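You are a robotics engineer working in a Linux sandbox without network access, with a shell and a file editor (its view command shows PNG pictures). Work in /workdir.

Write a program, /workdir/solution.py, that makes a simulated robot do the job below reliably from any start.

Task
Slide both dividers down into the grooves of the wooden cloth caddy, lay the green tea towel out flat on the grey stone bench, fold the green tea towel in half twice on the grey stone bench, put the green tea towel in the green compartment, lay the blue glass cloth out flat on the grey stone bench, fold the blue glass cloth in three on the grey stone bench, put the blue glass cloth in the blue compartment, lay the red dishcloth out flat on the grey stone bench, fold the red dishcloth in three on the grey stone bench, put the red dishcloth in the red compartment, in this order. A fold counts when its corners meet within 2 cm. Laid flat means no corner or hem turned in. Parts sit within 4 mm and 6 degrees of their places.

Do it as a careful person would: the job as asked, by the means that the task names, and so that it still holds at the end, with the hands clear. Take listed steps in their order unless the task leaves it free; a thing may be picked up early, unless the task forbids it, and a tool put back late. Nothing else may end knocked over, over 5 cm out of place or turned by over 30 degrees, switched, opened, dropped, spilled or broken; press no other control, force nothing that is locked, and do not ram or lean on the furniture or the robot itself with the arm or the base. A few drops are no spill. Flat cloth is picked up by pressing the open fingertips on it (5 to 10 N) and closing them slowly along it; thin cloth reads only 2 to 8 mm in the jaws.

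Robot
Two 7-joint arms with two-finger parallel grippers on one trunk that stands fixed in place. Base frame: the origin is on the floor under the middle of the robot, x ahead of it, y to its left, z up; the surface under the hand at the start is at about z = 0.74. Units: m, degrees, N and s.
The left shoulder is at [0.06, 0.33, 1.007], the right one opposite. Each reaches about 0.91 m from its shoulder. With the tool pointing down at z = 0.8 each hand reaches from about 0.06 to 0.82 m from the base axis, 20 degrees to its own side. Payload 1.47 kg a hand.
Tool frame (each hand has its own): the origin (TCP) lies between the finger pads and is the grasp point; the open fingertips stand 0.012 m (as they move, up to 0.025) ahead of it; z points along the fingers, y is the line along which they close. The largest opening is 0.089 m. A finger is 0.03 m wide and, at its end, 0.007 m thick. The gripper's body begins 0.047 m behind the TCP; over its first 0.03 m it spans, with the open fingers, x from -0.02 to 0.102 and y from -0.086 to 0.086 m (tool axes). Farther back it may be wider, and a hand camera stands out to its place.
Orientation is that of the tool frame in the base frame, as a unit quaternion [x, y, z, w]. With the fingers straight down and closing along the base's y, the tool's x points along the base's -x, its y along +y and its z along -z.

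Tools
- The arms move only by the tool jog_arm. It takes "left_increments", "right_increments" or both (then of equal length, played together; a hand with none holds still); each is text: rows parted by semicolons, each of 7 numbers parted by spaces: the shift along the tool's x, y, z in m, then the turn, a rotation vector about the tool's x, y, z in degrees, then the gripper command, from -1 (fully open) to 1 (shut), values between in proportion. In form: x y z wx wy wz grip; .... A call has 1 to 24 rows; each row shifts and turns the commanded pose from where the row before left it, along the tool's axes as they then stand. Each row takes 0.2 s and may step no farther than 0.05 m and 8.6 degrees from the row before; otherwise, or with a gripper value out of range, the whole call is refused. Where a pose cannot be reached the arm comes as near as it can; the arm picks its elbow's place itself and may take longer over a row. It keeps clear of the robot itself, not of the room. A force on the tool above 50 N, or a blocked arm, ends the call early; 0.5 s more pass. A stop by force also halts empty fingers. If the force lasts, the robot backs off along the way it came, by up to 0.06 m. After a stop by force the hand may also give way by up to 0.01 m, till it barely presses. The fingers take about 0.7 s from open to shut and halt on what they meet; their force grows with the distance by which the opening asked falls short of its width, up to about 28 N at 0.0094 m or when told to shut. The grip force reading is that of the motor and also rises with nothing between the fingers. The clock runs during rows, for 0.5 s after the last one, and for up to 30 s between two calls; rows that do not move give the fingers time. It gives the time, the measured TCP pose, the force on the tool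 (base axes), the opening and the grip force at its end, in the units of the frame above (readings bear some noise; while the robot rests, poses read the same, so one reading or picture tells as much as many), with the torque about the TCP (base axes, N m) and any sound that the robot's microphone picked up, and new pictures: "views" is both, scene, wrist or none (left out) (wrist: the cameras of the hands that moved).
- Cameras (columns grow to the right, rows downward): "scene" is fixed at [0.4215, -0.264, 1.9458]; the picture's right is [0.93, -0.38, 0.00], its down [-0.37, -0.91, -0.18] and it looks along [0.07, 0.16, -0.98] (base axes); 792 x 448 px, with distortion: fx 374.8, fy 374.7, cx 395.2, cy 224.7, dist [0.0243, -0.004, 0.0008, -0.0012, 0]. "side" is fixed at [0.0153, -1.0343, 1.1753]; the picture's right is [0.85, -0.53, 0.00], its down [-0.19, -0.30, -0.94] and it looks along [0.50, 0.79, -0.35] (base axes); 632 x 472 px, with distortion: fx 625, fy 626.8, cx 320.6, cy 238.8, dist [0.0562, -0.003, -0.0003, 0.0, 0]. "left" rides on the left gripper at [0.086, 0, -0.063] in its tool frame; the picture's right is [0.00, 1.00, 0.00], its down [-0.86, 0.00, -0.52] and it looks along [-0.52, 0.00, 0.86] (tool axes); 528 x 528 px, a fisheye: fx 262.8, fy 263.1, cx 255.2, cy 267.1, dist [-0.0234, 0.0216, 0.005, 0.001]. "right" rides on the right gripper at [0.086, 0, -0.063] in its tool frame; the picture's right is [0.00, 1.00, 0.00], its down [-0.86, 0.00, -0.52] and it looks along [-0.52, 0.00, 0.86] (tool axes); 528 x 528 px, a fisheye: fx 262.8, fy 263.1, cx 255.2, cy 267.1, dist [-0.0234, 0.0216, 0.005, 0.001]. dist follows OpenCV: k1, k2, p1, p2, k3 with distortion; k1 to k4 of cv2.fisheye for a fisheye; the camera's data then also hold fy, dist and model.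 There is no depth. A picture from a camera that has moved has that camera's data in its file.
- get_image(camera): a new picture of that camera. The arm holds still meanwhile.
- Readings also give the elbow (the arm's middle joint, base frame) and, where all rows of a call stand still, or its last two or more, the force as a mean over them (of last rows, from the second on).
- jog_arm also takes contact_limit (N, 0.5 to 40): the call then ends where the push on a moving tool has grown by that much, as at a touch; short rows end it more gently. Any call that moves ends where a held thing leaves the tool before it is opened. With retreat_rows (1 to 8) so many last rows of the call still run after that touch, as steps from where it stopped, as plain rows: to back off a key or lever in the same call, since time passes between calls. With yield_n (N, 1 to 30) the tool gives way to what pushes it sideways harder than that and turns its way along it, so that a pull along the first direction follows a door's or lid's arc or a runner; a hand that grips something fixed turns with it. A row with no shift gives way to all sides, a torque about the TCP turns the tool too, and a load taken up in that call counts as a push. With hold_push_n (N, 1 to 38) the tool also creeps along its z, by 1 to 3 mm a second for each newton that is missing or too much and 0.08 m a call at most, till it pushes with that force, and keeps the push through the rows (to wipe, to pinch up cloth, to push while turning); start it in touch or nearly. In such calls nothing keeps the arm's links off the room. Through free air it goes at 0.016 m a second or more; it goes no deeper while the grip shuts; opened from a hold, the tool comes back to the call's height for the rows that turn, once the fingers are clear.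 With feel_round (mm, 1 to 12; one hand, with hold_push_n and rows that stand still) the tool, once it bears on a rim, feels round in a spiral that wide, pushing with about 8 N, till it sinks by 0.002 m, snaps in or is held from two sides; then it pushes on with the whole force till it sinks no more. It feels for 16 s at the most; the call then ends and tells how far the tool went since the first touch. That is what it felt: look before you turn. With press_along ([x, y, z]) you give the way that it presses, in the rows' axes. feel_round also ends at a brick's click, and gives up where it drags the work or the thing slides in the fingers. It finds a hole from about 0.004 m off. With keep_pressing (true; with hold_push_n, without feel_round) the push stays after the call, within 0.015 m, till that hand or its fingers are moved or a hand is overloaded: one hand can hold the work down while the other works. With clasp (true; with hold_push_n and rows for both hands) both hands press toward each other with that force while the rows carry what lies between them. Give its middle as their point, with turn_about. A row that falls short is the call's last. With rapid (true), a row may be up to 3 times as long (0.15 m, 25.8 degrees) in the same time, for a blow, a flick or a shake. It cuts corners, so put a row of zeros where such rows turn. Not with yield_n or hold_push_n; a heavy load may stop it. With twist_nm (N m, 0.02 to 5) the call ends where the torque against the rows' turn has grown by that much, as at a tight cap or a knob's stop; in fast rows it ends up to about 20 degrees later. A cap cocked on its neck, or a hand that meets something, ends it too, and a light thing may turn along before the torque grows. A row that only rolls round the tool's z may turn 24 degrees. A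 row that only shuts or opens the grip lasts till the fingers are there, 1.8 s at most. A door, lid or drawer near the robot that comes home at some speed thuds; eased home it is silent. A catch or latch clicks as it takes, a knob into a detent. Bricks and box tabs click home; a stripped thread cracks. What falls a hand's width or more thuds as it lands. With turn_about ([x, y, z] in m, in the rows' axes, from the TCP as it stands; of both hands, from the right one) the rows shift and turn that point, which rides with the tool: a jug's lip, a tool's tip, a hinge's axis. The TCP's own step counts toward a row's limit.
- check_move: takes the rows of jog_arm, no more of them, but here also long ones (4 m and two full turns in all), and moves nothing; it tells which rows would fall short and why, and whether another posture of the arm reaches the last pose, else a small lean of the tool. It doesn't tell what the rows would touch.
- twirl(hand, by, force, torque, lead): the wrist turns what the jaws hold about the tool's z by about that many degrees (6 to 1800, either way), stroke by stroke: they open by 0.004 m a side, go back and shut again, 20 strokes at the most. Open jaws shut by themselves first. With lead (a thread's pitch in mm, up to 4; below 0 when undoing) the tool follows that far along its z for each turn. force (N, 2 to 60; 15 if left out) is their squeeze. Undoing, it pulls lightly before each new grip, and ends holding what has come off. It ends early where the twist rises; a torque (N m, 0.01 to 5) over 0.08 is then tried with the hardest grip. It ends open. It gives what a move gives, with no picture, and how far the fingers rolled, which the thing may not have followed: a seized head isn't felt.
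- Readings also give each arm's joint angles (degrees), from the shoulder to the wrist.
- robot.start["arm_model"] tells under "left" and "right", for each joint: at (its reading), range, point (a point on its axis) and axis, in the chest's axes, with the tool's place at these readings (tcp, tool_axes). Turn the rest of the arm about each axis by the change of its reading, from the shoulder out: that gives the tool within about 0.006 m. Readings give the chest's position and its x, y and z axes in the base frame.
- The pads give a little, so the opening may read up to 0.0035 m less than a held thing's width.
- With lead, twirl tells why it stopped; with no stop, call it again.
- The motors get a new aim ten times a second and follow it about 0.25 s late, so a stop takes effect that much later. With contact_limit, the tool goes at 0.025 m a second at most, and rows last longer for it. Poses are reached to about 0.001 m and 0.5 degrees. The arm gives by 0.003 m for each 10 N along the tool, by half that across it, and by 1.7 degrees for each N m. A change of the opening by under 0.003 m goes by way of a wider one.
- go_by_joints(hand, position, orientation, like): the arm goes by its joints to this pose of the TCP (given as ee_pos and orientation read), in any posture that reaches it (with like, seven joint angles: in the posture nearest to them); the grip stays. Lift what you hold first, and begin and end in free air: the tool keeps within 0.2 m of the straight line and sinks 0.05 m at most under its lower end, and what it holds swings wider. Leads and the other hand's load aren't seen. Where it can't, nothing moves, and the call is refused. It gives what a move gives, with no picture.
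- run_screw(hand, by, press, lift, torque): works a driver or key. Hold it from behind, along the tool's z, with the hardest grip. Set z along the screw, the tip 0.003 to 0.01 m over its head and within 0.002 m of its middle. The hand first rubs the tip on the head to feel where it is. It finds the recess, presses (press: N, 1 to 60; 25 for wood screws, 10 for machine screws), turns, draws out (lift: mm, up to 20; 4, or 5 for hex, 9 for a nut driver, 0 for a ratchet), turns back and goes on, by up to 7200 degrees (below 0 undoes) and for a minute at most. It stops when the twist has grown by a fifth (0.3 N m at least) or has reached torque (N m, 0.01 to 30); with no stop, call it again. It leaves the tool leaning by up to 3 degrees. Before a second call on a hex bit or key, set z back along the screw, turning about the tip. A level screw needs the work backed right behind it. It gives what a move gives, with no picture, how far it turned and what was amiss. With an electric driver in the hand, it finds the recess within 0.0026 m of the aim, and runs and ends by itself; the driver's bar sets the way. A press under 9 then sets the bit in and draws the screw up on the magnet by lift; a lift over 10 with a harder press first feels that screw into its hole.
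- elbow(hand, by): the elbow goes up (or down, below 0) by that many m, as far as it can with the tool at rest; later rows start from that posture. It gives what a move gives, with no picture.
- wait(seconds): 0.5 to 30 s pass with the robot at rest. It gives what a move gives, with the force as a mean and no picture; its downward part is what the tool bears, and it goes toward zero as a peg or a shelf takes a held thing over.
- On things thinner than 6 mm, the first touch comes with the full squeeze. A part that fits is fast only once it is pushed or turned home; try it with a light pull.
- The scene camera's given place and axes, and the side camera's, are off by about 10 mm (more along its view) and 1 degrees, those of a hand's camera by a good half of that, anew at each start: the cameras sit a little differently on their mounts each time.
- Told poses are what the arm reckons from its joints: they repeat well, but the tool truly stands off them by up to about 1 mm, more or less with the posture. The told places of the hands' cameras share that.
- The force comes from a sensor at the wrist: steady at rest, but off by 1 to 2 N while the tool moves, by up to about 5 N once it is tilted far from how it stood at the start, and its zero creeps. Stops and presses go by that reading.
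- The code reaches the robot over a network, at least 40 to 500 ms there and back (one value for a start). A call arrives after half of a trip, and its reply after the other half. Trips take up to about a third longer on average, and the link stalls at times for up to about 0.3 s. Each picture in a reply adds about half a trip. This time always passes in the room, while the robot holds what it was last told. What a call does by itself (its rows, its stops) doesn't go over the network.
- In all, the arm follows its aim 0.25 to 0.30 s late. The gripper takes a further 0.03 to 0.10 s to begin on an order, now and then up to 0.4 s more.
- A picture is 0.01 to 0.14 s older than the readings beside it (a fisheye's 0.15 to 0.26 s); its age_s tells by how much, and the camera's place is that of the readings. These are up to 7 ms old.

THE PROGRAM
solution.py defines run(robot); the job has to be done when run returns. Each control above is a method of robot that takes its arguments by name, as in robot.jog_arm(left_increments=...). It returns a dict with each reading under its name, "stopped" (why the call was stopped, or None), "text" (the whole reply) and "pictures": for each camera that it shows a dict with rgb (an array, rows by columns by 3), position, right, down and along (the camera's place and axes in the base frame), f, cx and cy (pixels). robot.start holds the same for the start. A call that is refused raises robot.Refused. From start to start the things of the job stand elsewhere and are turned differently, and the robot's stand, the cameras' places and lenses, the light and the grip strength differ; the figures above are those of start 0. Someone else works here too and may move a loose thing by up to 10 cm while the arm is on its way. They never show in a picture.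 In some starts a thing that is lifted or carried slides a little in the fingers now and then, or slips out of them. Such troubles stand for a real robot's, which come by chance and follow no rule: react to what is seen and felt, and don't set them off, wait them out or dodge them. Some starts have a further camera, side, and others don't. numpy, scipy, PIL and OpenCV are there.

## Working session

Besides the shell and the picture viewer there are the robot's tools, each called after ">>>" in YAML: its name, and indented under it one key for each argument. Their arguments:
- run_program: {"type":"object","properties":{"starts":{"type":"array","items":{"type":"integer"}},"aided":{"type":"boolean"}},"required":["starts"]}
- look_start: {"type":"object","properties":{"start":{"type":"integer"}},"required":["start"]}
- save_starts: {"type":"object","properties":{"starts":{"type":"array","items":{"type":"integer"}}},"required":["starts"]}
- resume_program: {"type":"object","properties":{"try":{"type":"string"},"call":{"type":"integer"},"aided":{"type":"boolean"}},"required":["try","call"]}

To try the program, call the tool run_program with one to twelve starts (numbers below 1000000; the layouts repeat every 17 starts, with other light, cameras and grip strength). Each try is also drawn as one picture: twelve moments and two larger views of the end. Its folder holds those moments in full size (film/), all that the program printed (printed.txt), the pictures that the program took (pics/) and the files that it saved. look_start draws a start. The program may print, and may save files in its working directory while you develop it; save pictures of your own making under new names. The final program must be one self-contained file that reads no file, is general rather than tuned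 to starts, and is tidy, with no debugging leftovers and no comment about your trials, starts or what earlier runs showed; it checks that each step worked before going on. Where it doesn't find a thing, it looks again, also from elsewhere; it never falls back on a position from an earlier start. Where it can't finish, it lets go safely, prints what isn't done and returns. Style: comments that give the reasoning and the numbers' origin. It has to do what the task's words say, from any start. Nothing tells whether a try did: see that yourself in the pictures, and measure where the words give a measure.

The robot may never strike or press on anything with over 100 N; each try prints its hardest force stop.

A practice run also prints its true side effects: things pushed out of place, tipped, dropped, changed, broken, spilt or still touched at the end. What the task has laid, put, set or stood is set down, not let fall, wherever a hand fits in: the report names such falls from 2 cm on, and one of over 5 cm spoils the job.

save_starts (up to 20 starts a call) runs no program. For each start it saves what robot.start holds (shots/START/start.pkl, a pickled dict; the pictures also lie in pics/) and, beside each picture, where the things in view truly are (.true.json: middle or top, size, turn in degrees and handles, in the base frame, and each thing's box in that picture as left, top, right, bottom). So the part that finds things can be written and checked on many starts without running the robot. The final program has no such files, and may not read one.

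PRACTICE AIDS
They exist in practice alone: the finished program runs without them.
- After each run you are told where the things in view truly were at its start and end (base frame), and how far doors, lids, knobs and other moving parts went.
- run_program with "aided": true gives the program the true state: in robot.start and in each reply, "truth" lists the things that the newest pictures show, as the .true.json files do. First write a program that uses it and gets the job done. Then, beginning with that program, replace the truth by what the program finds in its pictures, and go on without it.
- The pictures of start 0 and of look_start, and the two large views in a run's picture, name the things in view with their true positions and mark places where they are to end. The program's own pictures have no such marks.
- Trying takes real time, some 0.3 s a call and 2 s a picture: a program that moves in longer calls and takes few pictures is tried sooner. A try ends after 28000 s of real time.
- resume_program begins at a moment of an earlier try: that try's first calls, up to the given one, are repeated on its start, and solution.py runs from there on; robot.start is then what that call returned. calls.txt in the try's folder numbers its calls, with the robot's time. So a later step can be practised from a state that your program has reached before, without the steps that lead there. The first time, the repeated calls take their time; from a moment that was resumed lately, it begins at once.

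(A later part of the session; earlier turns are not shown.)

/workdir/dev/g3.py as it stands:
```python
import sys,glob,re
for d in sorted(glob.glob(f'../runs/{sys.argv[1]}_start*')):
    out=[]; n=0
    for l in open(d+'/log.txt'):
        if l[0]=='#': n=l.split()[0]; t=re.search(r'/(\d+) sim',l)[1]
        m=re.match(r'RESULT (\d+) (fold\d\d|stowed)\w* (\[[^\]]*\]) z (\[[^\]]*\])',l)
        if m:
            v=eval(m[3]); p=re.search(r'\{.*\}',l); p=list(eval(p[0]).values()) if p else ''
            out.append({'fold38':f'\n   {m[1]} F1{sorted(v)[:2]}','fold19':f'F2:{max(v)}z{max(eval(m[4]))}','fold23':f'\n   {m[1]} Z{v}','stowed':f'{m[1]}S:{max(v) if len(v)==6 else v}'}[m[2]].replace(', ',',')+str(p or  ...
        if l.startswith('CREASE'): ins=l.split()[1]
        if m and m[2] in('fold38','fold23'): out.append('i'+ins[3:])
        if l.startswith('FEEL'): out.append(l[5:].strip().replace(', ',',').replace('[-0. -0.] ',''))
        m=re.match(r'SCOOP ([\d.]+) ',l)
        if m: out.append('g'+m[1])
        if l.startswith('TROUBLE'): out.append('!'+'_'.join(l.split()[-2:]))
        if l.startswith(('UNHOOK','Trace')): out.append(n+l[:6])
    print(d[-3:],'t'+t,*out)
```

```bash
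cd /workdir/dev; cat src/g_hands.py; cat ear.py; python3 ear.py 039
```

```text
# ---------------------------------------------------------------- handling cloth

PITCHES = (0, -10, 10, -20, 20, -30, -40)  # the other way the camera would soon reach the bench
FIRM_GAP = 0.0017  # less in the jaws is a shred of hem, which will slip out
OVERHANG = 0.022  # so much cloth juts out over an edge and droops only 5 mm
BITE = 0.018  # and so much of that comes between the pads
TIP_EDGE = 0.011  # half the width of a fingertip


class Hold:
    """Where to pinch: the spot, the bearing of the ridge that the jaws raise, and their opening.
    way is a shift along the bench for which the hand must have room too."""

    def __init__(self, xy, ridge, gap=0.04, leeway=22, floor=BENCH_Z, way=None):
        self.xy, self.ridge, self.gap, self.leeway, self.floor = np.array(xy, float), ridge, gap, leeway, floor
        self.stations = [np.zeros(3)] if way is None else [np.zeros(3), at(way, 0)]


def corner_hold(tip, leeway=22, way=None):
    """A ridge along the bisector can be smoothed out again, whereas one across it leaves a dog's ear."""
    return Hold(tip.xy - 0.024 * heading(tip.outward), tip.outward, leeway=leeway, way=way)


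def either_hand(hold):
    return [{hand: hold} for hand in HANDS]


def resting(xy, yaw, pitch, gap, floor=BENCH_Z):
    """Both fingertips on the floor. Pitched, they touch with their edges on the wrist's side."""
    return tip_pose(at(xy, floor + TIP_EDGE * abs(np.sin(np.radians(pitch)))), yaw, pitch * heading(yaw), gap)


def aloft(xy, height, yaw, lean=(0.0, 0.0)):
    """Shut fingertips at this height over the bench."""
    return tip_pose(at(xy, BENCH_Z + height), yaw, lean)


def parted(poses, up, away):
    """The hands raised, and the right one drawn away from the left."""
    return {h: pose.shifted([0, -away * (h == "right"), up]) for h, pose in poses.items()}


class Hands(Workplace):
    """The moves with which cloth is looked at, picked up and put down."""

    def __init__(self, robot):
        super().__init__(robot)
        self.gathered = {}  # how much cloth each hand's last pinch drew together

    def lane_right(self):
        """The lane is the free bench that both hands reach: from this y, beside the caddy, to the wall."""
        return float(self.caddy.to_base(CADDY_HALF * CORNERS)[:, 1].max())

    def lane_middle(self, width):
        """The best y for the middle of something this wide: as near to the robot's middle as there is room."""
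        least, most = self.lane_right() + 0.05 + width / 2, self.left_wall - 0.07 - width / 2
        return max(least, 0.03) if least < most else (least + most) / 2

    def travel(self, goals, *then):
        """Bring empty hands to their goals by the first way that has room."""
        def raised(poses, apart):
            out = {}
            for h, pose in poses.items():
                p = [min(pose.p[0], self.back - 0.13), min(pose.p[1] + SIDE[h] * apart, self.left_wall - 0.13), max(pose.p[2], 0.9)]
                out[h] = self.within_reach(h, pose.but(p=p, lean=(0, 0)))
            return out

        now = {h: self.pose(h) for h in goals}
        ways = [[], [raised(goals, 0.06)], *([raised(now, apart), raised(goals, apart)] for apart in (0.06, 0.2, 0.35))]
        # Hands that are close together have to part before either of them turns.
        ways += [[parted(now, 0.06, 0), parted(now, 0.06, 0.16), *way, parted(goals, 0, 0.16)] for way in ways[3:]]
        for way in ways:
            try:
                return self.move(*self.eased(self.track([*way, goals], 0.22))[1:-1], goals, *then)
            except NoRoom:
                pass
        raise NoRoom("the hands find no way there")

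    def straighten(self):
        for hand in HANDS:
            pose = self.pose(hand)
            if norm(self.body(hand, pose)[0][-1] - self.read[hand + "_elbow"]) > 0.035 or abs(self.read[hand + "_joint angles"][2]) > 25:
                self.swing(hand, pose)

    def aside(self, hand, xy):
        """Where a hand waits while the other one works at xy."""
        if hand == "right":
            return Pose([0.42, min(xy[1] - 0.42, -0.25), 0.98], 170, gap=0.04)
        if xy[1] < self.left_wall - 0.42:
            return Pose([0.49, self.left_wall - 0.13, 1.03], 265, gap=0.04)
        return Pose([0.41, self.left_wall - 0.13, 1.3], 255, gap=0.04)

    def look_down(self, xy, height=0.31):
        """A view of the bench around xy from the left hand, with the right one drawn aside."""
        xy = np.clip(xy, [0.48, -0.2], [self.back - 0.14, self.left_wall - 0.1])
        self.travel({"left": self.viewpoint("left", xy, height, 270), "right": self.aside("right", xy)})
        self.straighten()
        return self.look("left")

    def lane_views(self):
        return [self.look_down([self.front + 0.28, y], 0.38) for y in (self.lane_right() + 0.15, self.left_wall - 0.16)]

    def look_right(self, xy, height=0.3):
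        """A view of the bench around xy from the right hand, beyond the lane."""
        self.travel({"left": self.aside("left", [0, min(xy[1], -0.1)])})
        self.rise("right", 0.92)
        self.swing("right", self.viewpoint("right", xy, height, self.middle_yaw("right", xy) - 30))
        return self.look("right")

    def pinch_poses(self, hand, hold):
        """(cost, pose) of the ways in which a hand can take a hold, best first. The hand may only
        pitch about the closing line, since both fingertips have to bear on the bench."""
        options = []
        for twist in (t for t in (0, 22, -22, 45, -45, 68, -68, 90) if abs(t) <= hold.leeway):
            for yaw in self.yaws(hand, hold.xy, hold.ridge + twist, slack=17):
                for pitch in PITCHES:
                    pose = resting(hold.xy + TIP_EDGE * np.sign(pitch) * heading(yaw), yaw, pitch, hold.gap, hold.floor)
                    if all(self.can_land(hand, pose.shifted(by), hold.floor > BENCH_Z) for by in hold.stations):
                        cost = (twist / 40) ** 2 + abs(pitch) / 12 + (abs(yaw - self.middle_yaw(hand, hold.xy)) / 170) ** 3
                        options.append((cost, pose))
        return sorted(options, key=lambda option: option[0])

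    def fits(self, hand, pose, in_caddy=False):
        """Whether a hand on the bench keeps off the walls and the caddy."""
        centres, radii = self.body(hand, pose)
        room = np.r_[self.from_caddy(centres[:2]) + in_caddy, self.room_around(centres[2:])]
        return min((room - radii).min(), self.elbow_room(hand, centres)) > 0.004

    def can_land(self, hand, pose, in_caddy=False):
        above = pose.shifted(UP * 0.06)
        return self.reaches(hand, above) and self.fits(hand, pose, in_caddy) and self.fits(hand, above, in_caddy)

    def can_part(self, poses):
        return all(self.clearance(parted(poses, *by)) > 0.004 for by in ((0, 0), (0.06, 0), (0.06, 0.05), (0.06, 0.1)))

    def pair_plan(self, holds, extra_cost=lambda hand, pose: 0.0):
        """(cost, poses) of the cheapest way to take {hand: Hold} with room between the hands, or None."""
        options = {h: sorted(((c + extra_cost(h, p), p) for c, p in self.pinch_poses(h, holds[h])), key=lambda x: x[0])[:20] for h in HANDS}
        pairs = sorted(((a + b, {"left": p, "right": q}) for a, p in options["left"] for b, q in options["right"]), key=lambda x: x[0])
        return next(((cost, poses) for cost, poses in pairs[:120]
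                     if all(self.can_part({h: p.shifted(part * holds[h].stations[-1]) for h, p in poses.items()})
                            for part in (0, 1, 0.3, 0.6))), None)

    def touch_down(self, poses, newtons, rows=4, height=0.06):
        self.travel(*(parted(poses, z, 0) for z in (height, 0.025, 0.012, 0.006)))
        self.press({h: [p.gap] * rows for h, p in poses.items()}, newtons)

    def close_on(self, hands, newtons, still=None):
        """Close the fingers slowly along the cloth that they bear on."""
        gaps = {h: self.asked_gap[h] for h in hands}
        steps = int(min(gaps.values()) / 0.0036)  # steps under 3 mm would go by way of a wider opening
        # Rubbing on the bench can halt the fingers, and they then squeeze only 9.4 mm farther.
        # So the order to shut comes when they are all but there, and again if they still end slack.
        self.press({h: [*np.linspace(gap, 0.004, steps)[1:], 0] for h, gap in gaps.items()}, newtons, still)
        first = {h: (self.gap(h), self.read[h + "_finger_force"]) for h in hands}  #DEV
        slack = [h for h in hands if self.holds(h) and self.read[h + "_finger_force"] < 15]
        if slack:
            self.press({h: [self.gap(h) + 0.002, 0] for h in slack}, 3)
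        DEV.log("PINCH", newtons, " ".join(f"{h[0]} {gaps[h]*1000:.0f} p{norm(self.pose(h).lean):.0f} {first[h][0]*1000:.1f}/{first[h][1]:.0f} ={self.gap(h)*1000:.1f}" for h in hands))  #DEV
        self.gathered.update(gaps)

    def pinch(self, poses, still=None):
        """Press the open fingertips on the cloth and close them, wider each time that they miss."""
        for height, least in ((0.06, FIRM_GAP), (0.025, FIRM_GAP), (0.025, EMPTY_GAP)):
            self.touch_down(poses, 8, height=height)
            self.close_on(poses, 8, still)
            poses = {h: p.opened(p.gap + 0.008) for h, p in poses.items() if self.gap(h) < least}
            if not poses:
                return
            self.set_gap({h: p.gap for h, p in poses.items()})
        raise Trouble("the fingers did not catch the cloth")

    def press(self, gaps, newtons, still=None):
        """Bear on the bench while the fingers go through these openings. With still ({hand: plan direction})
        a hand moves along, so that the cloth stays where it is on that side of it."""
        rows = {}
        for hand in gaps:
            pose = self.pose(hand)
            side = at(still[hand] if still else (0, 0), 0)
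            drift = -0.5 * abs(pose.axes[:, 1] @ unit(side)) * pose.axes.T @ side
            rows[hand] = [(drift * change, np.zeros(3), gap) for gap, change in zip(gaps[hand], np.diff([pose.gap, *gaps[hand]]))]
            rows[hand][-1] = (np.zeros(3), *rows[hand][-1][1:])  # a row without a shift waits for the fingers
        self.play(rows, hold_push_n=newtons)

    def draw_apart(self, spots, by, newtons):
        """Bear on two spots of cloth and draw them apart. Tells whether the hands had room."""
        spots = sorted(spots, key=lambda spot: -spot[1])
        along = unit(spots[0] - spots[1])
        way = {h: SIDE[h] * by / 2 * along for h in HANDS}
        plan = self.pair_plan({h: Hold(spot, bearing(along), 0.015, 90, way=way[h]) for h, spot in zip(HANDS, spots)})
        if plan:
            self.touch_down(plan[1], newtons)
            self.move(*[{h: self.pose(h).shifted(at(way[h], 0)) for h in HANDS}] * 2, speed=0.02, hold_push_n=newtons)
            self.back_off(HANDS)
        return bool(plan)

    def slide_plans(self, hand, hold, way):
        """(cost, poses) of the ways in which a hand can go along with a hold. way: the cloth's frames."""
        spots = [frame.to_base(way[0].to_own(hold.xy)) for frame in way]
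        yaws = [y for t in range(-60, 91, 30) if abs(t) <= hold.leeway for y in self.yaws(hand, hold.xy, hold.ridge + t, slack=15)]
        plans = []
        for yaw, wanted in itertools.product(yaws, (0, -20, 20)):
            roll = max(abs(yaw + frame.yaw - self.middle_yaw(hand, xy)) for frame, xy in zip(way, spots))
            poses = []
            for frame, xy in zip(way, spots) if roll < 160 else ():
                options = (resting(xy, yaw + frame.yaw, pitch, hold.gap) for pitch in sorted(PITCHES, key=lambda p: abs(p - wanted)))
                poses.append(next((p for p in options if self.can_land(hand, p)), None))
                if poses[-1] is None:
                    break
            if poses and poses[-1]:
                plans.append((max(norm(p.lean) for p in poses) / 12 + (roll / 170) ** 3 + abs(wrap(yaw - hold.ridge, 180)) / 200, poses))
        return plans

    def slide(self, choices, middle, goal, turn=0.0, stay=False):
        """Push a cloth about on the bench, so that it turns while its middle goes to goal. choices: the
        {hand: Hold} to pick from. Cloth grips cloth better than stone, so all of it follows, folds and all."""
        count = int(max(norm(goal - middle) / 0.04, abs(turn) / 12)) + 2
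        way = [Frame(*(middle + part * (goal - middle)), part * turn) for part in np.linspace(0, 1, count)]
        plans = [(sum(cost for cost, _ in picked), [dict(zip(holds, poses)) for poses in zip(*(poses for _, poses in picked))])
                 for holds in choices for picked in itertools.product(*(self.slide_plans(h, holds[h], way) for h in holds))]
        track = next((track for _, track in sorted(plans, key=lambda plan: plan[0])
                      if len(track[0]) == 1 or all(self.can_part(poses) for poses in (track[0], *track[:0:-1]))), None)
        if track is None:
            DEV.log("NO SLIDE", middle, goal, turn, [{h[0]: (x[h].xy, len(self.slide_plans(h, x[h], way))) for h in x} for x in choices])  #DEV
            raise NoRoom("the hands cannot slide it there")
        for idle in set(HANDS) - set(track[0]):
            self.travel({idle: self.aside(idle, max((poses[OTHER[idle]].p for poses in track), key=lambda p: SIDE[idle] * p[1]))})
        self.touch_down(track[0], 5)
        sunk = {h: self.pose(h).p - pose.p for h, pose in track[0].items()}
        self.move(*({h: p.shifted(sunk[h]) for h, p in poses.items()} for poses in track[1:]), speed=0.12, hold_push_n=5)
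        if not stay:
            self.back_off(sunk)

    def overhang(self, y, colour):
        """How far the cloth juts out, by its dye and its white lines against the shade under the bench."""
        grid = Grid((self.front - 0.06, y - 0.02), (self.front + 0.03, y + 0.02), BENCH_Z + 0.001, 0.001)
        rgb = self.look("right").sample(grid.points)
        level = np.median(rgb[-25:].max(axis=-1))
        cloth = (tint(rgb, colour) > 0.14) & (rgb.max(axis=-1) > 0.5 * level) | (rgb.max(axis=-1) > 0.8 * level)
        DEV.img("end", np.hstack([rgb, 255 * cloth[..., None].repeat(3, -1)]).repeat(3, 0).repeat(3, 1))  #DEV
        bare = ndimage.uniform_filter1d(cloth.mean(axis=1), 5) < 0.35
        return self.front - grid.xy[bare, 0, 0].max(initial=0)

    def scoop(self, y, colour):
        """The left hand bears on a packet and feeds its end out over the bench's front edge, and the right one
        grips all the layers there.

        The lower finger passes under it as flat as the robot's own base plate allows. Cloth buckles rather
        than slide up the pad, so the finger then rises and levels out about the spot on which the end rests.
        """
        def under(ahead, up, tilt, depth=0.021, gap=0.062):
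            along, upper = (np.array([np.cos(a), 0, np.sin(a)]) for a in np.radians([tilt - 90, tilt]))
            return tip_pose([self.front - OVERHANG + ahead, y, BENCH_Z + up] + depth * along + gap / 2 * upper, 270, (tilt, 0), gap)

        self.travel({"right": under(0, 0, 32, -0.06)})
        self.swing("right", under(0, 0, 32, -0.06))
        for _ in range(5):
            # While it is still on the stone the end hardly shows, so it is fed out in short steps.
            pin, seen = self.pose("left"), self.overhang(y, colour)
            self.go("left", *[pin.shifted([seen - OVERHANG if seen > 0.005 else -0.011, 0, 0])] * 2, speed=0.03, hold_push_n=5)
            DEV.log("SCOOP overhang", mm(seen), mm(pin.p[0] - self.pose("left").p[0]))  #DEV
            if seen > 0.005:
                break
        else:
            raise Trouble("the end of the cloth is not at the edge")
        DEV.snap("right", "scoop0"); DEV.track(DEV.folder)  #DEV
        self.go("right", *(under(-0.007, -0.005, 32, depth) for depth in (0, 0.013, 0.021)), speed=0.12)
        self.go("right", under(-0.002, -0.004, 32), under(-0.002, 0.005, 38, gap=0.052), under(-0.001, 0.014, 46, gap=0.042),
                *(under(0.003, 0.022, 51, gap=gap) for gap in np.linspace(0.032, 0.004, 7)), speed=0.05)
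        self.set_gap({"right": 0.0})
        DEV.log("SCOOP first", round(self.gap("right") * 1000, 1), self.read["right_finger_force"])  #DEV
        if self.holds("right") and self.read["right_finger_force"] < 15:  # halted by the first, loose touch
            self.play({"right": [(np.zeros(3), np.zeros(3), gap) for gap in (self.gap("right") + 0.002, 0.0)]})
        DEV.snap("right", "scoop3"); DEV.log("SCOOP", round(self.gap("right") * 1000, 1), self.read["right_finger_force"], self.force("right")); DEV.track(DEV.folder)  #DEV

    def slip_out(self, forward):
        """Let go of an end: the upper finger lifts off, then the lower one slips out from under it."""
        pose = self.pose("right")
        upper = pose.axes[:, 1] * -np.sign(pose.axes[:2, 1] @ forward)
        wide = [pose.opened(gap).shifted(upper * (gap - 0.004) / 2) for gap in (0.008, 0.016, 0.024, 0.032, 0.032)]
        out = at(0.012 * forward, 0) - 0.035 * pose.axes[:, 2]
        self.go("right", *wide, wide[-1].shifted(out), wide[-1].shifted(out + UP * 0.05), speed=0.08)

    def check_hold(self, hands):
        if not all(self.holds(h) for h in hands):
            raise Trouble("it has slipped out of the fingers")

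    def let_go(self, hands, gap=0.04):
        self.set_gap({h: gap for h in hands})
        self.back_off(hands)

    def smooth_off(self, hands, still=None, beyond=0.016):
        """Undo a pinch: the cloth keeps its creases unless the fingers rub them out as they open."""
        self.press({h: [0] * 4 + [*np.linspace(0, self.gathered[h] + beyond, 9)] for h in hands}, 4, still)
        self.back_off(hands)

    def back_off(self, hands):
        self.carry({h: self.pose(h).shifted(UP * 0.07) for h in hands}, speed=0.15)

    def trail(self, poses_at, length, start, end):
        """Lay down what hangs by this length over start, drawing it to end.

        The way down is flattest where the foot lands, so that the foot is dragged out and not run over.
        """
        along = unit(end - start)
        way = [(start + 0.02 * along, length), (start + 0.11 * along, length - 0.045), (end - 0.04 * along, 0.02), (end, 0.004)]
        self.carry(*(poses_at(xy, height) for xy, height in way), speed=0.18)

    def put_down(self):
        """After a mishap: set down whatever is in the fingers, well inside the bench's edges."""
        for hand in HANDS:
            if self.asked_gap[hand] == 0 and not self.holds(hand):
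                self.set_gap({hand: 0.04})
        now = {h: self.pose(h) for h in HANDS if self.holds(h)}
        if not now:
            return
        tips = np.array([pose.tip for pose in now.values()])
        if tips[:, 2].max() > BENCH_Z + 0.02:
            inward = np.maximum([self.front + 0.16, self.lane_right() + 0.06] - tips[:, :2].min(axis=0), 0)
            self.carry({h: p.shifted(at(inward, 0)) for h, p in now.items()},
                       {h: aloft(p.tip[:2] + inward, 0.01, p.yaw) for h, p in now.items()}, speed=0.15)
        self.smooth_off(now)
from pat import *
import sys,re
for d in sorted(glob.glob(f'../runs/{sys.argv[1]}_start*')):
    out={}; act=''
    for l in open(d+'/log.txt'):
        if l.startswith('SWEEP'): act='s'
        if l.startswith('TWO'): act='O' if 'over True' in l else 'L'
        if l.startswith('ONE'): act='1'
        m=re.match(r'STATE (\d+) (\w+) t\d+ fill (\S+) true (\S+)(?: short (\[.*?\]) blunt (\[.*?\]))?',l)
        if not m: continue
        o=out.setdefault(m[2],[]); s=act
        if m[5] and float(m[3])>.93 and max(eval(m[5]))<14:
            T=true(pickle.load(open(glob.glob(f'{d}/p{int(m[1]):04d}_*.pkl')[0],'rb'))['truth'],m[2]); C=np.array(T['own_corners']); H=np.array(T['corners'])[:,:2]
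            z=C[:,2]-.741; L=np.linalg.norm(C[:,:2]-np.roll(C[:,:2],1,0),axis=1); full=np.where(L>.3,.39,.27 if m[2]=='green' else .24); lack=full-L; k=np.argmax(np.minimum(lack,np.roll(lack,-1)))
            s+=f'(b{max(eval(m[6]))} c{k} in{1000*(lack[k]+lack[(k+1)%4])/2:.0f} z{1000*z[k]:.0f})'+'F'*('FLAT' in l)
        o.append(s); act=''
    for c,o in out.items(): print(d.split('start')[1],c[0],''.join(o))
105 g 11LLLLsssss(b4 c0 in0 z0)F
105 b 1LLsL(b5 c3 in4 z6)F
105 r 1LLLLO11LLs(b6 c2 in5 z0)FLL(b7 c2 in7 z15)FL(b5 c1 in11 z0)F
106 g 1LLLsss(b6 c1 in6 z5)s(b7 c1 in7 z5)F
106 b 1LLLLsss(b5 c3 in4 z2)F
106 r 1LsssssLLLLLss(b6 c0 in24 z0)F
107 g 11LLssss(b7 c2 in2 z0)F
107 b 1LLL(b4 c2 in1 z0)F
107 r 1LssLsssLsssLs(b14 c1 in18 z0)s(b15 c0 in13 z4)s(b15 c1 in14 z0)Lsss(b17 c2 in21 z0)s(b17 c2 in16 z0)s(b13 c2 in18 z0)s(b13 c0 in18 z5)OsssL(b11 c1 in18 z12)s(b5 c0 in8 z1)F
108 g 11LLL(b4 c0 in5 z1)FLLLLOL1LLssLsssssssssssLssssss(b4 c3 in8 z13)FLL(b10 c2 in3 z2)s(b8 c3 in0 z0)s(b7 c3 in0 z0)F
108 b 1LLss(b3 c2 in6 z7)s(b3 c2 in-1 z8)F
108 r 1LLssssssssssLsssssLsssLsssOL
109 g 11LLLLss(b4 c2 in11 z0)ssLLLOsLs(b5 c1 in-4 z0)F
109 b 1Ls(b8 c2 in2 z0)s(b6 c1 in1 z1)F
109 r 1LsLsssL(b10 c2 in15 z12)s(b4 c2 in8 z12)F
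110 g 11LLs(b7 c3 in6 z8)F
110 b 1LLLsssssLssssssssssL(b4 c3 in3 z1)F
110 r 1LLLLssLssL(b18 c1 in22 z0)s(b13 c1 in15 z0)s(b15 c1 in13 z0)s(b17 c1 in24 z0)Ls(b15 c1 in15 z0)s(b16 c1 in17 z0)s(b15 c1 in14 z0)L(b16 c1 in15 z0)s(b20 c1 in19 z0)s(b18 c1 in19 z0)OssssssLssssssOLsss1LLsssL
111 g 11LLsssLssOsLssssssOssssLss(b13 c1 in31 z0)sss(b14 c1 in31 z0)1LLssssLss(b3 c2 in4 z0)F
111 b 11Lsss(b4 c1 in6 z0)F
111 r 1LLsssssss(b5 c3 in10 z0)s(b5 c1 in3 z4)s(b5 c0 in3 z0)F
112 g 111LLssssssss(b2 c0 in-1 z0)F1LLssssssLsssss(b8 c3 in13 z0)ssOsss(b9 c3 in12 z13)s(b6 c2 in4 z0)F
112 b 1111L1L1LLssLss(b3 c2 in-1 z3)F
112 r 1LLLLs(b5 c1 in5 z18)F
114 g 11LLss(b3 c0 in15 z0)F
114 b 11Ls(b6 c3 in5 z0)FLL(b1 c1 in4 z0)s(b2 c0 in0 z1)F
114 r 11LLssLsssLsssssOsssLsssss(b7 c1 in12 z14)FLLLss(b5 c3 in12 z0)FL(b5 c3 in15 z1)F
115 g 111LsLsssssLs(b4 c1 in10 z14)F1111LLsssLsss(b12 c1 in23 z2)s(b11 c1 in24 z2)ss(b14 c1 in24 z0)OLssss111Lssssss(b10 c1 in20 z0)L(b9 c1 in19 z0)s(b12 c1 in16 z0)s(b9 c1 in14 z0)s(b11 c1 in15 z0)sOLs(b4 c1 in17 z14)F
115 b 1
118 g 111LsssssssssL(b4 c2 in2 z1)F
118 b 1LLssssLsssOssssss(b4 c1 in10 z12)F1LLsssLs(b8 c1 in15 z0)s(b9 c1 in13 z0)s(b10 c1 in12 z0)L(b7 c0 in11 z7)F
118 r 11LLsL(b6 c1 in13 z16)ss(b5 c0 in14 z4)F
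119 g 111LLLssLss(b4 c0 in5 z12)s(b6 c1 in6 z0)F
119 b 1LLsss(b6 c0 in5 z3)F1LsLs(b5 c3 in2 z0)F
119 r 1LssssL(b2 c1 in7 z9)F
```

```bash
cd /workdir/dev; python3 g3.py 043; for s in 129 130 122 125; do echo == $s; grep -n -B8 "^TROUBLE" ../runs/043_start$s/log.txt | cut -c1-260 | grep -v "^--" | grep -B8 -E "blocked|no room|no way" | tail -24; done
```

```text
115 t5308 #155UNHOOK #204UNHOOK #253UNHOOK #301UNHOOK #349UNHOOK !come_apart #402UNHOOK #490UNHOOK #539UNHOOK #588UNHOOK #636UNHOOK !come_apart #692UNHOOK #741UNHOOK #789UNHOOK #837UNHOOK #885UNHOOK #935UNHOOK !come_apart #985UNHOOK #1036UNHOOK #1084UNHOOK #1132UNHOOK #1183UNHOOK
120 t2332 
   178 Z[68,71,8,15] i32 !out_crooked !the_cloth
121 t2082 
   410 F1[4,7] i32 g2.8 F2:14z9[0.0] [(4.0,2.9),(2.7,3.2),(4.1,3.2)] [-0.  0.] [[-18,-2],[-10,2],[-20,5],[-21,0]] g4.3 505S:13[0.018]
122 t2330 !that_move !the_fingers
123 t2323 
   228 F1[9,29] i32 g2.9 F2:28z17[0.008] [(4.3,1.8),(2.8,3.0),(4.2,2.4)] [-0.  0.] [[-7,9],[10,20],[-9,0],[-6,5]] g13.9 323S:34[0.018]
124 t2366 
   456 F1[9,33] i32 g2.9 F2:24z22[0.0] !out_crooked
125 t2303 !that_move 
   581 F1[10,12] i18 g2.8 F2:20z17[0.0] [(4.9,3.1),(3.2,2.8),(4.9,2.8)] [-0.  0.] [[9,-1],[12,10],[-1,10],[1,4]] g3.8 684S:169[0.01]
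126 t2340
127 t2335
128 t2671 
   201 F1[17,27] i18 !out_crooked 
   577 F1[13,18] i18 g2.9 F2:21z20[0.008] [(4.2,2.5),(2.7,2.9),(3.9,3.6)] [-0.  0.] [[9,7],[9,-6],[2,-3],[5,7]] g3.9 671S:242[0.01] !its_compartment
129 t2104 
   193 Z[41,90,-5,-1] i32 g3.6 234S:[40,92,1,-2][0.01] !measured_one 
   420 Z[67,67,7,7] i32 !out_crooked 
   483 Z[68,71,2,9] i32 g3.6 527S:[41,64,4,0][0.01]
130 t2318 !its_grooves 
   259 Z[67,61,2,6] i32 g3.4 301S:[68,56,9,0][0.018] !measured_one 
   505 Z[75,62,0,5] i32 g3.0 !the_fingers
== 129
== 130
153-depth 0.0045 0.0023 off [-0.0011  0.001 ] tilt torque 0.31
154:TROUBLE the divider does not enter its grooves
1047-#426 jog_arm {'left_increments': 17, 'right_increments': 17} real 5/1687 sim 962.1
1048-      l [0.6051, -0.0556, 0.7719] F [0.6, -0.5, 0.1] T [0.07, 0.1, 0.0] gap 0.0243 0.1 elb [0.28 0.18 1.15] [35 52  1 72 -1 55 64]
1049-      r [0.7584, -0.0518, 0.7722] F [0.4, 1.9, 0.6] T [-0.26, 0.09, -0.1] gap 0.0125 0.1 elb [ 0.34 -0.32  1.12] [ -3  59  30  84   7  10 -51]
1050-#427 jog_arm {'left_increments': 8, 'right_increments': 8, 'hold_push_n': 5} real 4/1691 sim 964.4
1051-      l [0.6061, -0.0563, 0.7661] F [-0.6, 0.3, 5.0] T [0.07, 0.1, 0.0] gap 0.0247 0.3 elb [0.28 0.18 1.14] [35 53  1 72 -1 55 64]
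1052-      r [0.7639, -0.0476, 0.7691] F [-1.2, 0.8, 5.6] T [-0.27, 0.12, -0.1] gap 0.0125 0.0 elb [ 0.34 -0.31  1.11] [ -2  60  30  82   7  10 -51]
1053-#428 jog_arm {'right_increments': 1} real 1/1693 sim 965.1 STOP stopped in row 1 (left hand): the arm was blocked (arm near the other arm); the commanded pose is now the measured one
1054-      r [0.7639, -0.0477, 0.7693] F [0.1, 1.9, 1.7] T [-0.28, 0.08, -0.11] gap 0.0125 0.1 elb [ 0.34 -0.31  1.11] [ -2  60  29  82   7  10 -51]
1055:TROUBLE stopped in row 1 (left hand): the arm was blocked (arm near the other arm); the commanded pose is now the measured one
== 122
382-      r [0.6369, 0.1868, 0.7699] F [-1.3, 0.1, 6.2] T [0.06, 0.08, 0.01] gap 0.04 0.4 elb [ 0.26 -0.14  1.12] [45 58 -5 81 -7  1 13]
383-#164 jog_arm {'left_increments': 11, 'right_increments': 11, 'hold_push_n': 8} real 21/419 sim 337.9
384-      l [0.6747, 0.2763, 0.7699] F [-1.1, 1.5, 7.5] T [0.08, -0.08, 0.03] gap 0.0039 27.8 elb [0.28 0.39 1.2 ] [-21  39  25 107   0  23 -53]
385-      r [0.6416, 0.1998, 0.7706] F [-1.8, -1.3, 8.7] T [-0.02, -0.04, -0.02] gap 0.0031 7.6 elb [ 0.26 -0.13  1.11] [46 60 -5 77 -7  3 14]
386-#165 jog_arm {'right_increments': 2, 'hold_push_n': 3} real 3/423 sim 339.2
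387-      r [0.6408, 0.1993, 0.7704] F [0.8, 1.4, 5.9] T [0.01, -0.08, -0.02] gap 0.0025 28.0 elb [ 0.26 -0.13  1.11] [46 60 -5 77 -7  3 14]
388-PINCH 8 l 40 p20 3.9/28 =3.9 r 40 p40 3.1/8 =2.5
389-NO ROOM 7 21 -0.012 {'l': (array([0.7067, 0.1826, 1.0344]), 108, array([ 8., 10.])), 'r': (array([0.6963, 0.1118, 1.0264]), 211, array([36., 34.]))}
390:TROUBLE there is no room for that move
== 125
904-      l [0.3998, 0.202, 0.7702] F [-0.1, 0.7, 0.3] T [-0.11, -0.02, 0.02] gap 0.0123 0.0 elb [0.13 0.31 1.3 ] [ 14   4   6 151   0  25 143]
905-      r [0.3884, 0.0831, 0.7697] F [-0.5, 0.3, 0.6] T [-0.03, -0.08, 0.02] gap 0.0248 0.1 elb [ 0.21 -0.22  1.24] [ 31  30  21 115 -17  39  30]
906-#345 jog_arm {'left_increments': 8, 'right_increments': 8, 'hold_push_n': 5} real 5/1289 sim 697.1
907-      l [0.4006, 0.2019, 0.7675] F [-0.7, -0.6, 4.4] T [-0.1, 0.01, 0.0] gap 0.0123 0.5 elb [0.13 0.31 1.3 ] [ 14   5   6 151   0  24 143]
908-      r [0.3889, 0.0834, 0.7677] F [-1.2, 0.0, 4.2] T [-0.02, -0.02, 0.01] gap 0.0248 0.0 elb [ 0.21 -0.22  1.24] [ 31  30  21 115 -17  38  30]
909-#346 jog_arm {'left_increments': 1} real 2/1291 sim 697.9
910-      l [0.4006, 0.2018, 0.7677] F [-0.4, 0.5, 2.0] T [-0.12, 0.0, 0.0] gap 0.0123 0.1 elb [0.13 0.31 1.3 ] [ 14   5   6 151   0  24 143]
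911-NO ROOM 1 6 -0.003 {'l': (array([0.6031, 0.2394, 0.7695]), 303, array([ 0., -1.]))}
912:TROUBLE there is no room for that move
```

```bash
cd /workdir/dev; cat src/a_motion.py
```

```text
import itertools
import re
import time

import cv2
import numpy as np
from scipy import ndimage
from scipy.optimize import least_squares
from scipy.spatial.transform import Rotation

HANDS = ("left", "right")
OTHER = {"left": "right", "right": "left"}
SIDE = {"left": 1.0, "right": -1.0}
FULL_GAP = 0.089
EMPTY_GAP = 0.0008  # cloth reads 2 mm or more in the jaws
UPPER_ARM, FOREARM = 0.298, 0.351
BENCH_Z = 0.74
BASE_PLATE_Z = 0.728  # the plate on which the arms stand
CORNERS = np.array([[-1, -1], [1, -1], [1, 1], [-1, 1]])
UP = np.array([0.0, 0.0, 1.0])


class Trouble(Exception):
    """A step went wrong in a way that calls for a new look and a new attempt."""


class NoRoom(Trouble):
    """A move was not begun, because an arm would have hit something."""


# ---------------------------------------------------------------- geometry

def norm(v):
    return float(np.linalg.norm(v))


def unit(v):
    return np.asarray(v, float) / max(norm(v), 1e-9)


def heading(deg):
    return np.array([np.cos(np.radians(deg)), np.sin(np.radians(deg))])


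def bearing(v):
    return float(np.degrees(np.arctan2(v[1], v[0])))


def across(v):
    return np.array([-v[1], v[0]])


def wrap(deg, period=360.0):
    return (deg + period / 2) % period - period / 2


def at(xy, z):
    """Plan positions (one or many) lifted to the height z."""
    xy = np.asarray(xy, float)[..., :2]
    return np.concatenate([xy, np.broadcast_to(z, xy.shape[:-1])[..., None]], axis=-1)


def fit_line(points):
    """A point on the best line through the points, and its direction from the first to the last."""
    middle = points.mean(axis=0)
    direction = np.linalg.svd(points - middle, full_matrices=False)[2][0]
    return middle, direction * np.sign(direction @ (points[-1] - points[0]))


def crossing(first, second):
    (p, a), (q, b) = first, second
    return p + a * np.linalg.lstsq(np.column_stack([a, -b]), q - p, rcond=None)[0][0]


def turned(rotvec_deg):
    return cv2.Rodrigues(np.radians(np.asarray(rotvec_deg, float)))[0]


def tool_axes(yaw, lean=(0.0, 0.0)):
    """Fingers down, turned by yaw, then swung |lean| degrees toward the plan direction lean.

    The camera then looks toward heading(yaw) and the jaws close across that direction.
    """
    return turned([lean[1], -lean[0], 0]) @ turned([0, 0, yaw]) @ np.diag([-1.0, 1.0, -1.0])


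def tip_length(gap):
    """Fingertips ahead of the TCP: an arc from 25 mm (shut) to 12 mm (open), per the data sheet."""
    return 0.025 - 0.013 * (gap / FULL_GAP) ** 2.6


class Pose:
    """Where a hand is or shall go. yaw is not wrapped, so that it also tells the way round."""

    def __init__(self, p, yaw, lean=(0.0, 0.0), gap=0.0):
        self.p, self.yaw = np.array(p, float), float(yaw)
        self.lean, self.gap = np.array(lean, float), float(gap)

    def but(self, **changes):
        return Pose(**{**vars(self), **changes})

    def shifted(self, by):
        return self.but(p=self.p + by)

    def opened(self, gap):
        return tip_pose(self.tip, self.yaw, self.lean, gap)

    def toward(self, goal, part):
        return Pose(**{k: v + (vars(goal)[k] - v) * part for k, v in vars(self).items()})

    @property
    def axes(self):
        return tool_axes(self.yaw, self.lean)

    @property
    def tip(self):
        return self.p + self.axes[:, 2] * tip_length(self.gap)


def tip_pose(tip, yaw, lean=(0.0, 0.0), gap=0.0):
    """The pose that brings the point between the fingertips to tip."""
    return Pose(np.asarray(tip) - tool_axes(yaw, lean)[:, 2] * tip_length(gap), yaw, lean, gap)


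# ---------------------------------------------------------------- arms

class Arms:
    """Turns poses in the base frame into rows of jog_arm, and keeps the newest readings."""

    def __init__(self, robot):
        self.robot, self.read = robot, robot.start
        chest = np.array(self.read["chest position"])
        model = robot.start["arm_model"]
        self.shoulder = {h: chest + model[h]["point"][0] for h in HANDS}
        # The arms are mirror images: their first and last joints count in opposite senses.
        self.sense = {h: model[h]["axis"][0][2] for h in HANDS}
        self.asked_gap = {h: FULL_GAP for h in HANDS}

    def gap(self, hand):
        return self.read[hand + "_finger_gap"]

    def holds(self, hand):
        return self.asked_gap[hand] == 0 and self.gap(hand) > EMPTY_GAP

    def force(self, hand):
        return np.array(self.read[hand + "_contact_force"])

    def axes(self, hand):
        return Rotation.from_quat(self.read[hand + "_orientation"]).as_matrix()

    def pose(self, hand):
        p, axes = np.array(self.read[hand + "_ee_pos"]), self.axes(hand)
        lean = unit(axes[:2, 2]) * np.degrees(np.arctan2(norm(axes[:2, 2]), -axes[2, 2]))
        yaw = bearing(-(turned([lean[1], -lean[0], 0]).T @ axes)[:, 0])
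        by_wrist = self.middle_yaw(hand, p) - self.sense[hand] * self.read[hand + "_joint angles"][6]
        return Pose(p, by_wrist + wrap(yaw - by_wrist), lean, self.asked_gap[hand])

    def middle_yaw(self, hand, p):
        """The yaw at which the last joint stands mid-range; it turns 175 degrees either way."""
        return bearing(np.asarray(p)[:2] - self.shoulder[hand][:2]) + 180

    def yaws(self, hand, p, yaw, period=180.0, slack=25.0):
        """All yaws equal to this one, up to period, that leave the last joint some slack."""
        middle = self.middle_yaw(hand, p)
        options = middle + wrap(yaw - middle, period) + period * np.arange(-2, 3)
        return [float(y) for y in options if abs(y - middle) <= 175 - slack]

    def wrist(self, hand, pose):
        """By arm_model it lies 0.247 m behind the TCP and 0.076 m off the tool's axis, on the near side."""
        along = pose.axes[:, 2]
        behind = pose.p - 0.247 * along
        radial = unit(behind[:2] - self.shoulder[hand][:2])
        return behind - 0.076 * unit(np.cross(along, [-radial[1], radial[0], 0]))

    def stretch(self, hand, pose):
        """Distance from shoulder to wrist: 0.644 m when the arm is straight."""
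        return norm(self.wrist(hand, pose) - self.shoulder[hand])

    def body(self, hand, pose):
        """Centres and radii of spheres that cover the hand and, with the elbow upright, the forearm."""
        finger, link = pose.gap / 2 + 0.005, 0.03 + 0.4 * pose.gap
        parts = np.array([[0, finger, 0, 0.017], [0, -finger, 0, 0.017], [0, link, -0.05, 0.022],
                          [0, -link, -0.05, 0.022], [0.086, 0, -0.066, 0.024], [-0.045, 0, -0.07, 0.022],
                          [0, 0.02, -0.1, 0.043], [0, -0.02, -0.1, 0.043], [0, 0, -0.16, 0.05], [0, 0, -0.235, 0.058]])
        wrist = self.wrist(hand, pose)
        out = wrist - self.shoulder[hand]
        part = (UPPER_ARM ** 2 - FOREARM ** 2 + out @ out) / (2 * out @ out)
        rise = np.sqrt(max(UPPER_ARM ** 2 - part ** 2 * out @ out, 0))
        elbow = self.shoulder[hand] + part * out + rise * unit(UP - out * out[2] / (out @ out))
        return (np.vstack([pose.p + parts[:, :3] @ pose.axes.T, np.linspace(wrist, elbow, 5)]),
                np.r_[parts[:, 3], np.linspace(0.06, 0.08, 5)])

    def margins(self, poses):
        """The distances that the arms keep from each other and from the room, with these poses."""
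        bodies = {h: self.body(h, poses.get(h) or self.pose(h)) for h in HANDS}
        (left, left_radii), (right, right_radii) = bodies.values()
        apart = np.linalg.norm(left[:, None] - right, axis=-1) - left_radii[:, None] - right_radii
        # The fingers, first in a body, are there to touch things.
        room = [self.room_around(bodies[h][0][2:]) - bodies[h][1][2:] for h in poses]
        return np.concatenate([apart.min(axis=0), *room, [self.elbow_room(h, bodies[h][0]) for h in poses]])

    def elbow_room(self, hand, body):
        """The elbow has its housing on one side, out to 0.115 m, and it wanders. Once the upper arm
        tips back past the vertical, the elbow gives way sideways rather than backward."""
        wrist, elbow, shoulder = body[-5], body[-1], self.shoulder[hand]
        back = max((elbow - shoulder)[:2] @ heading(self.middle_yaw(hand, wrist)), 0)
        sideways = shoulder + [0, SIDE[hand] * 1.2 * back, UPPER_ARM]
        return float((self.room_around(np.array([elbow, sideways])) - [0.152, 0.12]).min())

    def clearance(self, poses):
        return float(self.margins(poses).min())

    def room_around(self, points):
        """How far each point is from what stands in the room."""
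        raise NotImplementedError

    def mind_elbow(self):
        """Straight moves let the left elbow wander toward the wall, by up to 8 mm a row. Near the
        wall it is raised upright again. Tells how many rows may pass before the next such check."""
        def spare():
            return self.room_around(np.array([self.read["left_elbow"]]))[0] - 0.135

        if spare() < 0.05 and self.read["left_elbow"][1] - self.body("left", self.pose("left"))[0][-1, 1] > 0.015:
            before = spare()  #DEV
            self.read = self.robot.elbow(hand="left", by=0.08)
            DEV.log("ELBOW", round(before, 3), round(spare(), 3))  #DEV
        return int(np.clip(spare() / 0.009, 6, 24))

    def check_way(self, track):
        """The robot's own guard knows neither the room nor the cameras on the hands."""
        least = min(0.0, self.clearance(track[0]) - 0.003)
        if any(self.clearance(poses) < least for poses in track[1:]):
            DEV.log("NO ROOM", np.argmin([self.clearance(p) for p in track]), len(track), round(min(self.clearance(p) for p in track), 3), {h[0]: (p.p, round(p.yaw), p.lean.round()) for h, p in track[-1].items()})  #DEV
            raise NoRoom("there is no room for that move")

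    def reaches(self, hand, pose):
        return 0.21 < self.stretch(hand, pose) < 0.632

    def within_reach(self, hand, pose):
        """The pose, leaning outward about the fingertips no more than the arm needs."""
        outward = heading(self.middle_yaw(hand, pose.p) - 180)
        for degrees in range(0, 56, 2):
            option = tip_pose(pose.tip, pose.yaw, pose.lean + outward * degrees, pose.gap)
            if self.stretch(hand, option) < 0.625:
                break
        return option

    def play(self, rows, **options):
        """rows: for each hand a list of (shift, turn, opening) in tool axes."""
        text = {h + "_increments": "; ".join(
            " ".join(f"{v:.5f}" for v in (*shift, *turn, np.clip(1 - 2 * gap / FULL_GAP, -1, 1)))
            for shift, turn, gap in rows[h]) for h in rows}
        self.read = self.robot.jog_arm(**text, **options)
        for hand in rows:
            self.asked_gap[hand] = rows[hand][-1][2]
        return self.read["stopped"]

    def track(self, waypoints, speed):
        """Poses row by row, on straight lines from where the hands are through waypoints ({hand: Pose})."""
        hands = [h for h in HANDS if any(h in w for w in waypoints)]
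        track = [{h: self.pose(h) for h in hands}]
        for waypoint in waypoints:
            start = track[-1]
            goal = {**start, **waypoint}
            # A row lasts 0.2 s and may hold 0.05 m and 8.6 degrees. In a leaning hand, yaw and lean partly add up.
            count = max(max(norm(goal[h].p - start[h].p) / (0.2 * speed),
                            norm([goal[h].yaw - start[h].yaw, *(goal[h].lean - start[h].lean)]) / (8.2 - norm(goal[h].lean) / 40))
                        for h in hands)
            count = max(1, int(np.ceil(count)))
            track += [{h: start[h].toward(goal[h], (i + 1) / count) for h in hands} for i in range(count)]
        return track

    def eased(self, track):
        """The track with the same fingertips, but the wrists swung as far as reach and room demand."""
        def posed(change):
            return {h: tip_pose(p.tip, p.yaw + c[0], p.lean + c[1:], p.gap)
                    for (h, p), c in zip(wanted.items(), change.reshape(-1, 3))}

        def faults(change):
            poses = posed(change)
            limits = [(self.stretch(h, p) - 0.618, 0.22 - self.stretch(h, p),
                       (abs(p.yaw - self.middle_yaw(h, p.p)) - 158) / 1000) for h, p in poses.items()]
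            excess = np.maximum(np.r_[np.ravel(limits), 0.012 - self.margins(poses)], 0)
            return np.r_[excess / 0.003, change / 30, (change - before) / 40]

        out, before = track[:1], np.zeros(3 * len(track[0]))
        for wanted in track[1:]:
            if norm(faults(before)) > 0.01:
                before = least_squares(faults, before, method="lm", ftol=1e-3, max_nfev=60).x
            out.append(posed(before))
        return out

    def carry(self, *waypoints, speed=0.24, **options):
        """Like move, where only the fingertips' way matters."""
        return self.move(*self.eased(self.track(waypoints, 0.9 * speed))[1:], speed=speed, **options)

    def move(self, *waypoints, speed=0.24, **options):
        """Go through waypoints in straight lines. Tells whether a touch ended it."""
        track = self.track(waypoints, speed)
        hands = list(track[0])
        self.check_way(track)
        while len(track) > 1:
            count = self.mind_elbow() if "left" in hands and not options else 24
            rows = {h: [(a[h].axes.T @ (b[h].p - a[h].p),
                         Rotation.from_matrix(a[h].axes.T @ b[h].axes).as_rotvec(degrees=True), b[h].gap)
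                        for a, b in zip(track, track[1:count + 1])] for h in hands}
            loaded = [h for h in HANDS if self.holds(h)]
            stopped = self.play(rows, **options)
            if not stopped:
                track = track[count:]
            elif "left the tool" in stopped and all(self.gap(h) > EMPTY_GAP for h in loaded):
                # Fingers that merely rested on something set this stop off too, as they rise.
                track = self.track(track[int(re.search(r"row (\d+)", stopped + "row 1")[1]):], speed)
            elif "contact_limit" in options:
                return True
            else:
                raise Trouble(stopped)
        return False

    def go(self, hand, *poses, **options):
        return self.move(*({hand: pose} for pose in poses), **options)

    def set_gap(self, gaps):
        self.play({h: [(np.zeros(3), np.zeros(3), gap)] for h, gap in gaps.items()})

    def swing(self, hand, pose):
        """Go there through free air and arrive with the elbow upright, where it clears the walls.
        Straight moves let the elbow wander, so every cycle of work holds one of these."""
        self.check_way([{hand: self.pose(hand).toward(pose, part)} for part in np.linspace(0, 1, 10)])
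        middle, sense = self.middle_yaw(hand, pose.p), self.sense[hand]
        upright = [sense * (middle - 180), 10.0, 0.0, 100.0, 0.0, 80.0, sense * (middle - pose.yaw)]
        try:
            self.read = self.robot.go_by_joints(hand=hand, position=pose.p.tolist(), like=upright,
                                                orientation=Rotation.from_matrix(pose.axes).as_quat().tolist())
        except self.robot.Refused as e:  #DEV
            DEV.log("SWING REFUSED", e); self.go(hand, pose.but(gap=self.asked_gap[hand]))  #DEV
        except self.robot.Refused:
            self.go(hand, pose.but(gap=self.asked_gap[hand]))
        if self.read["stopped"]:
            raise Trouble(self.read["stopped"])
```

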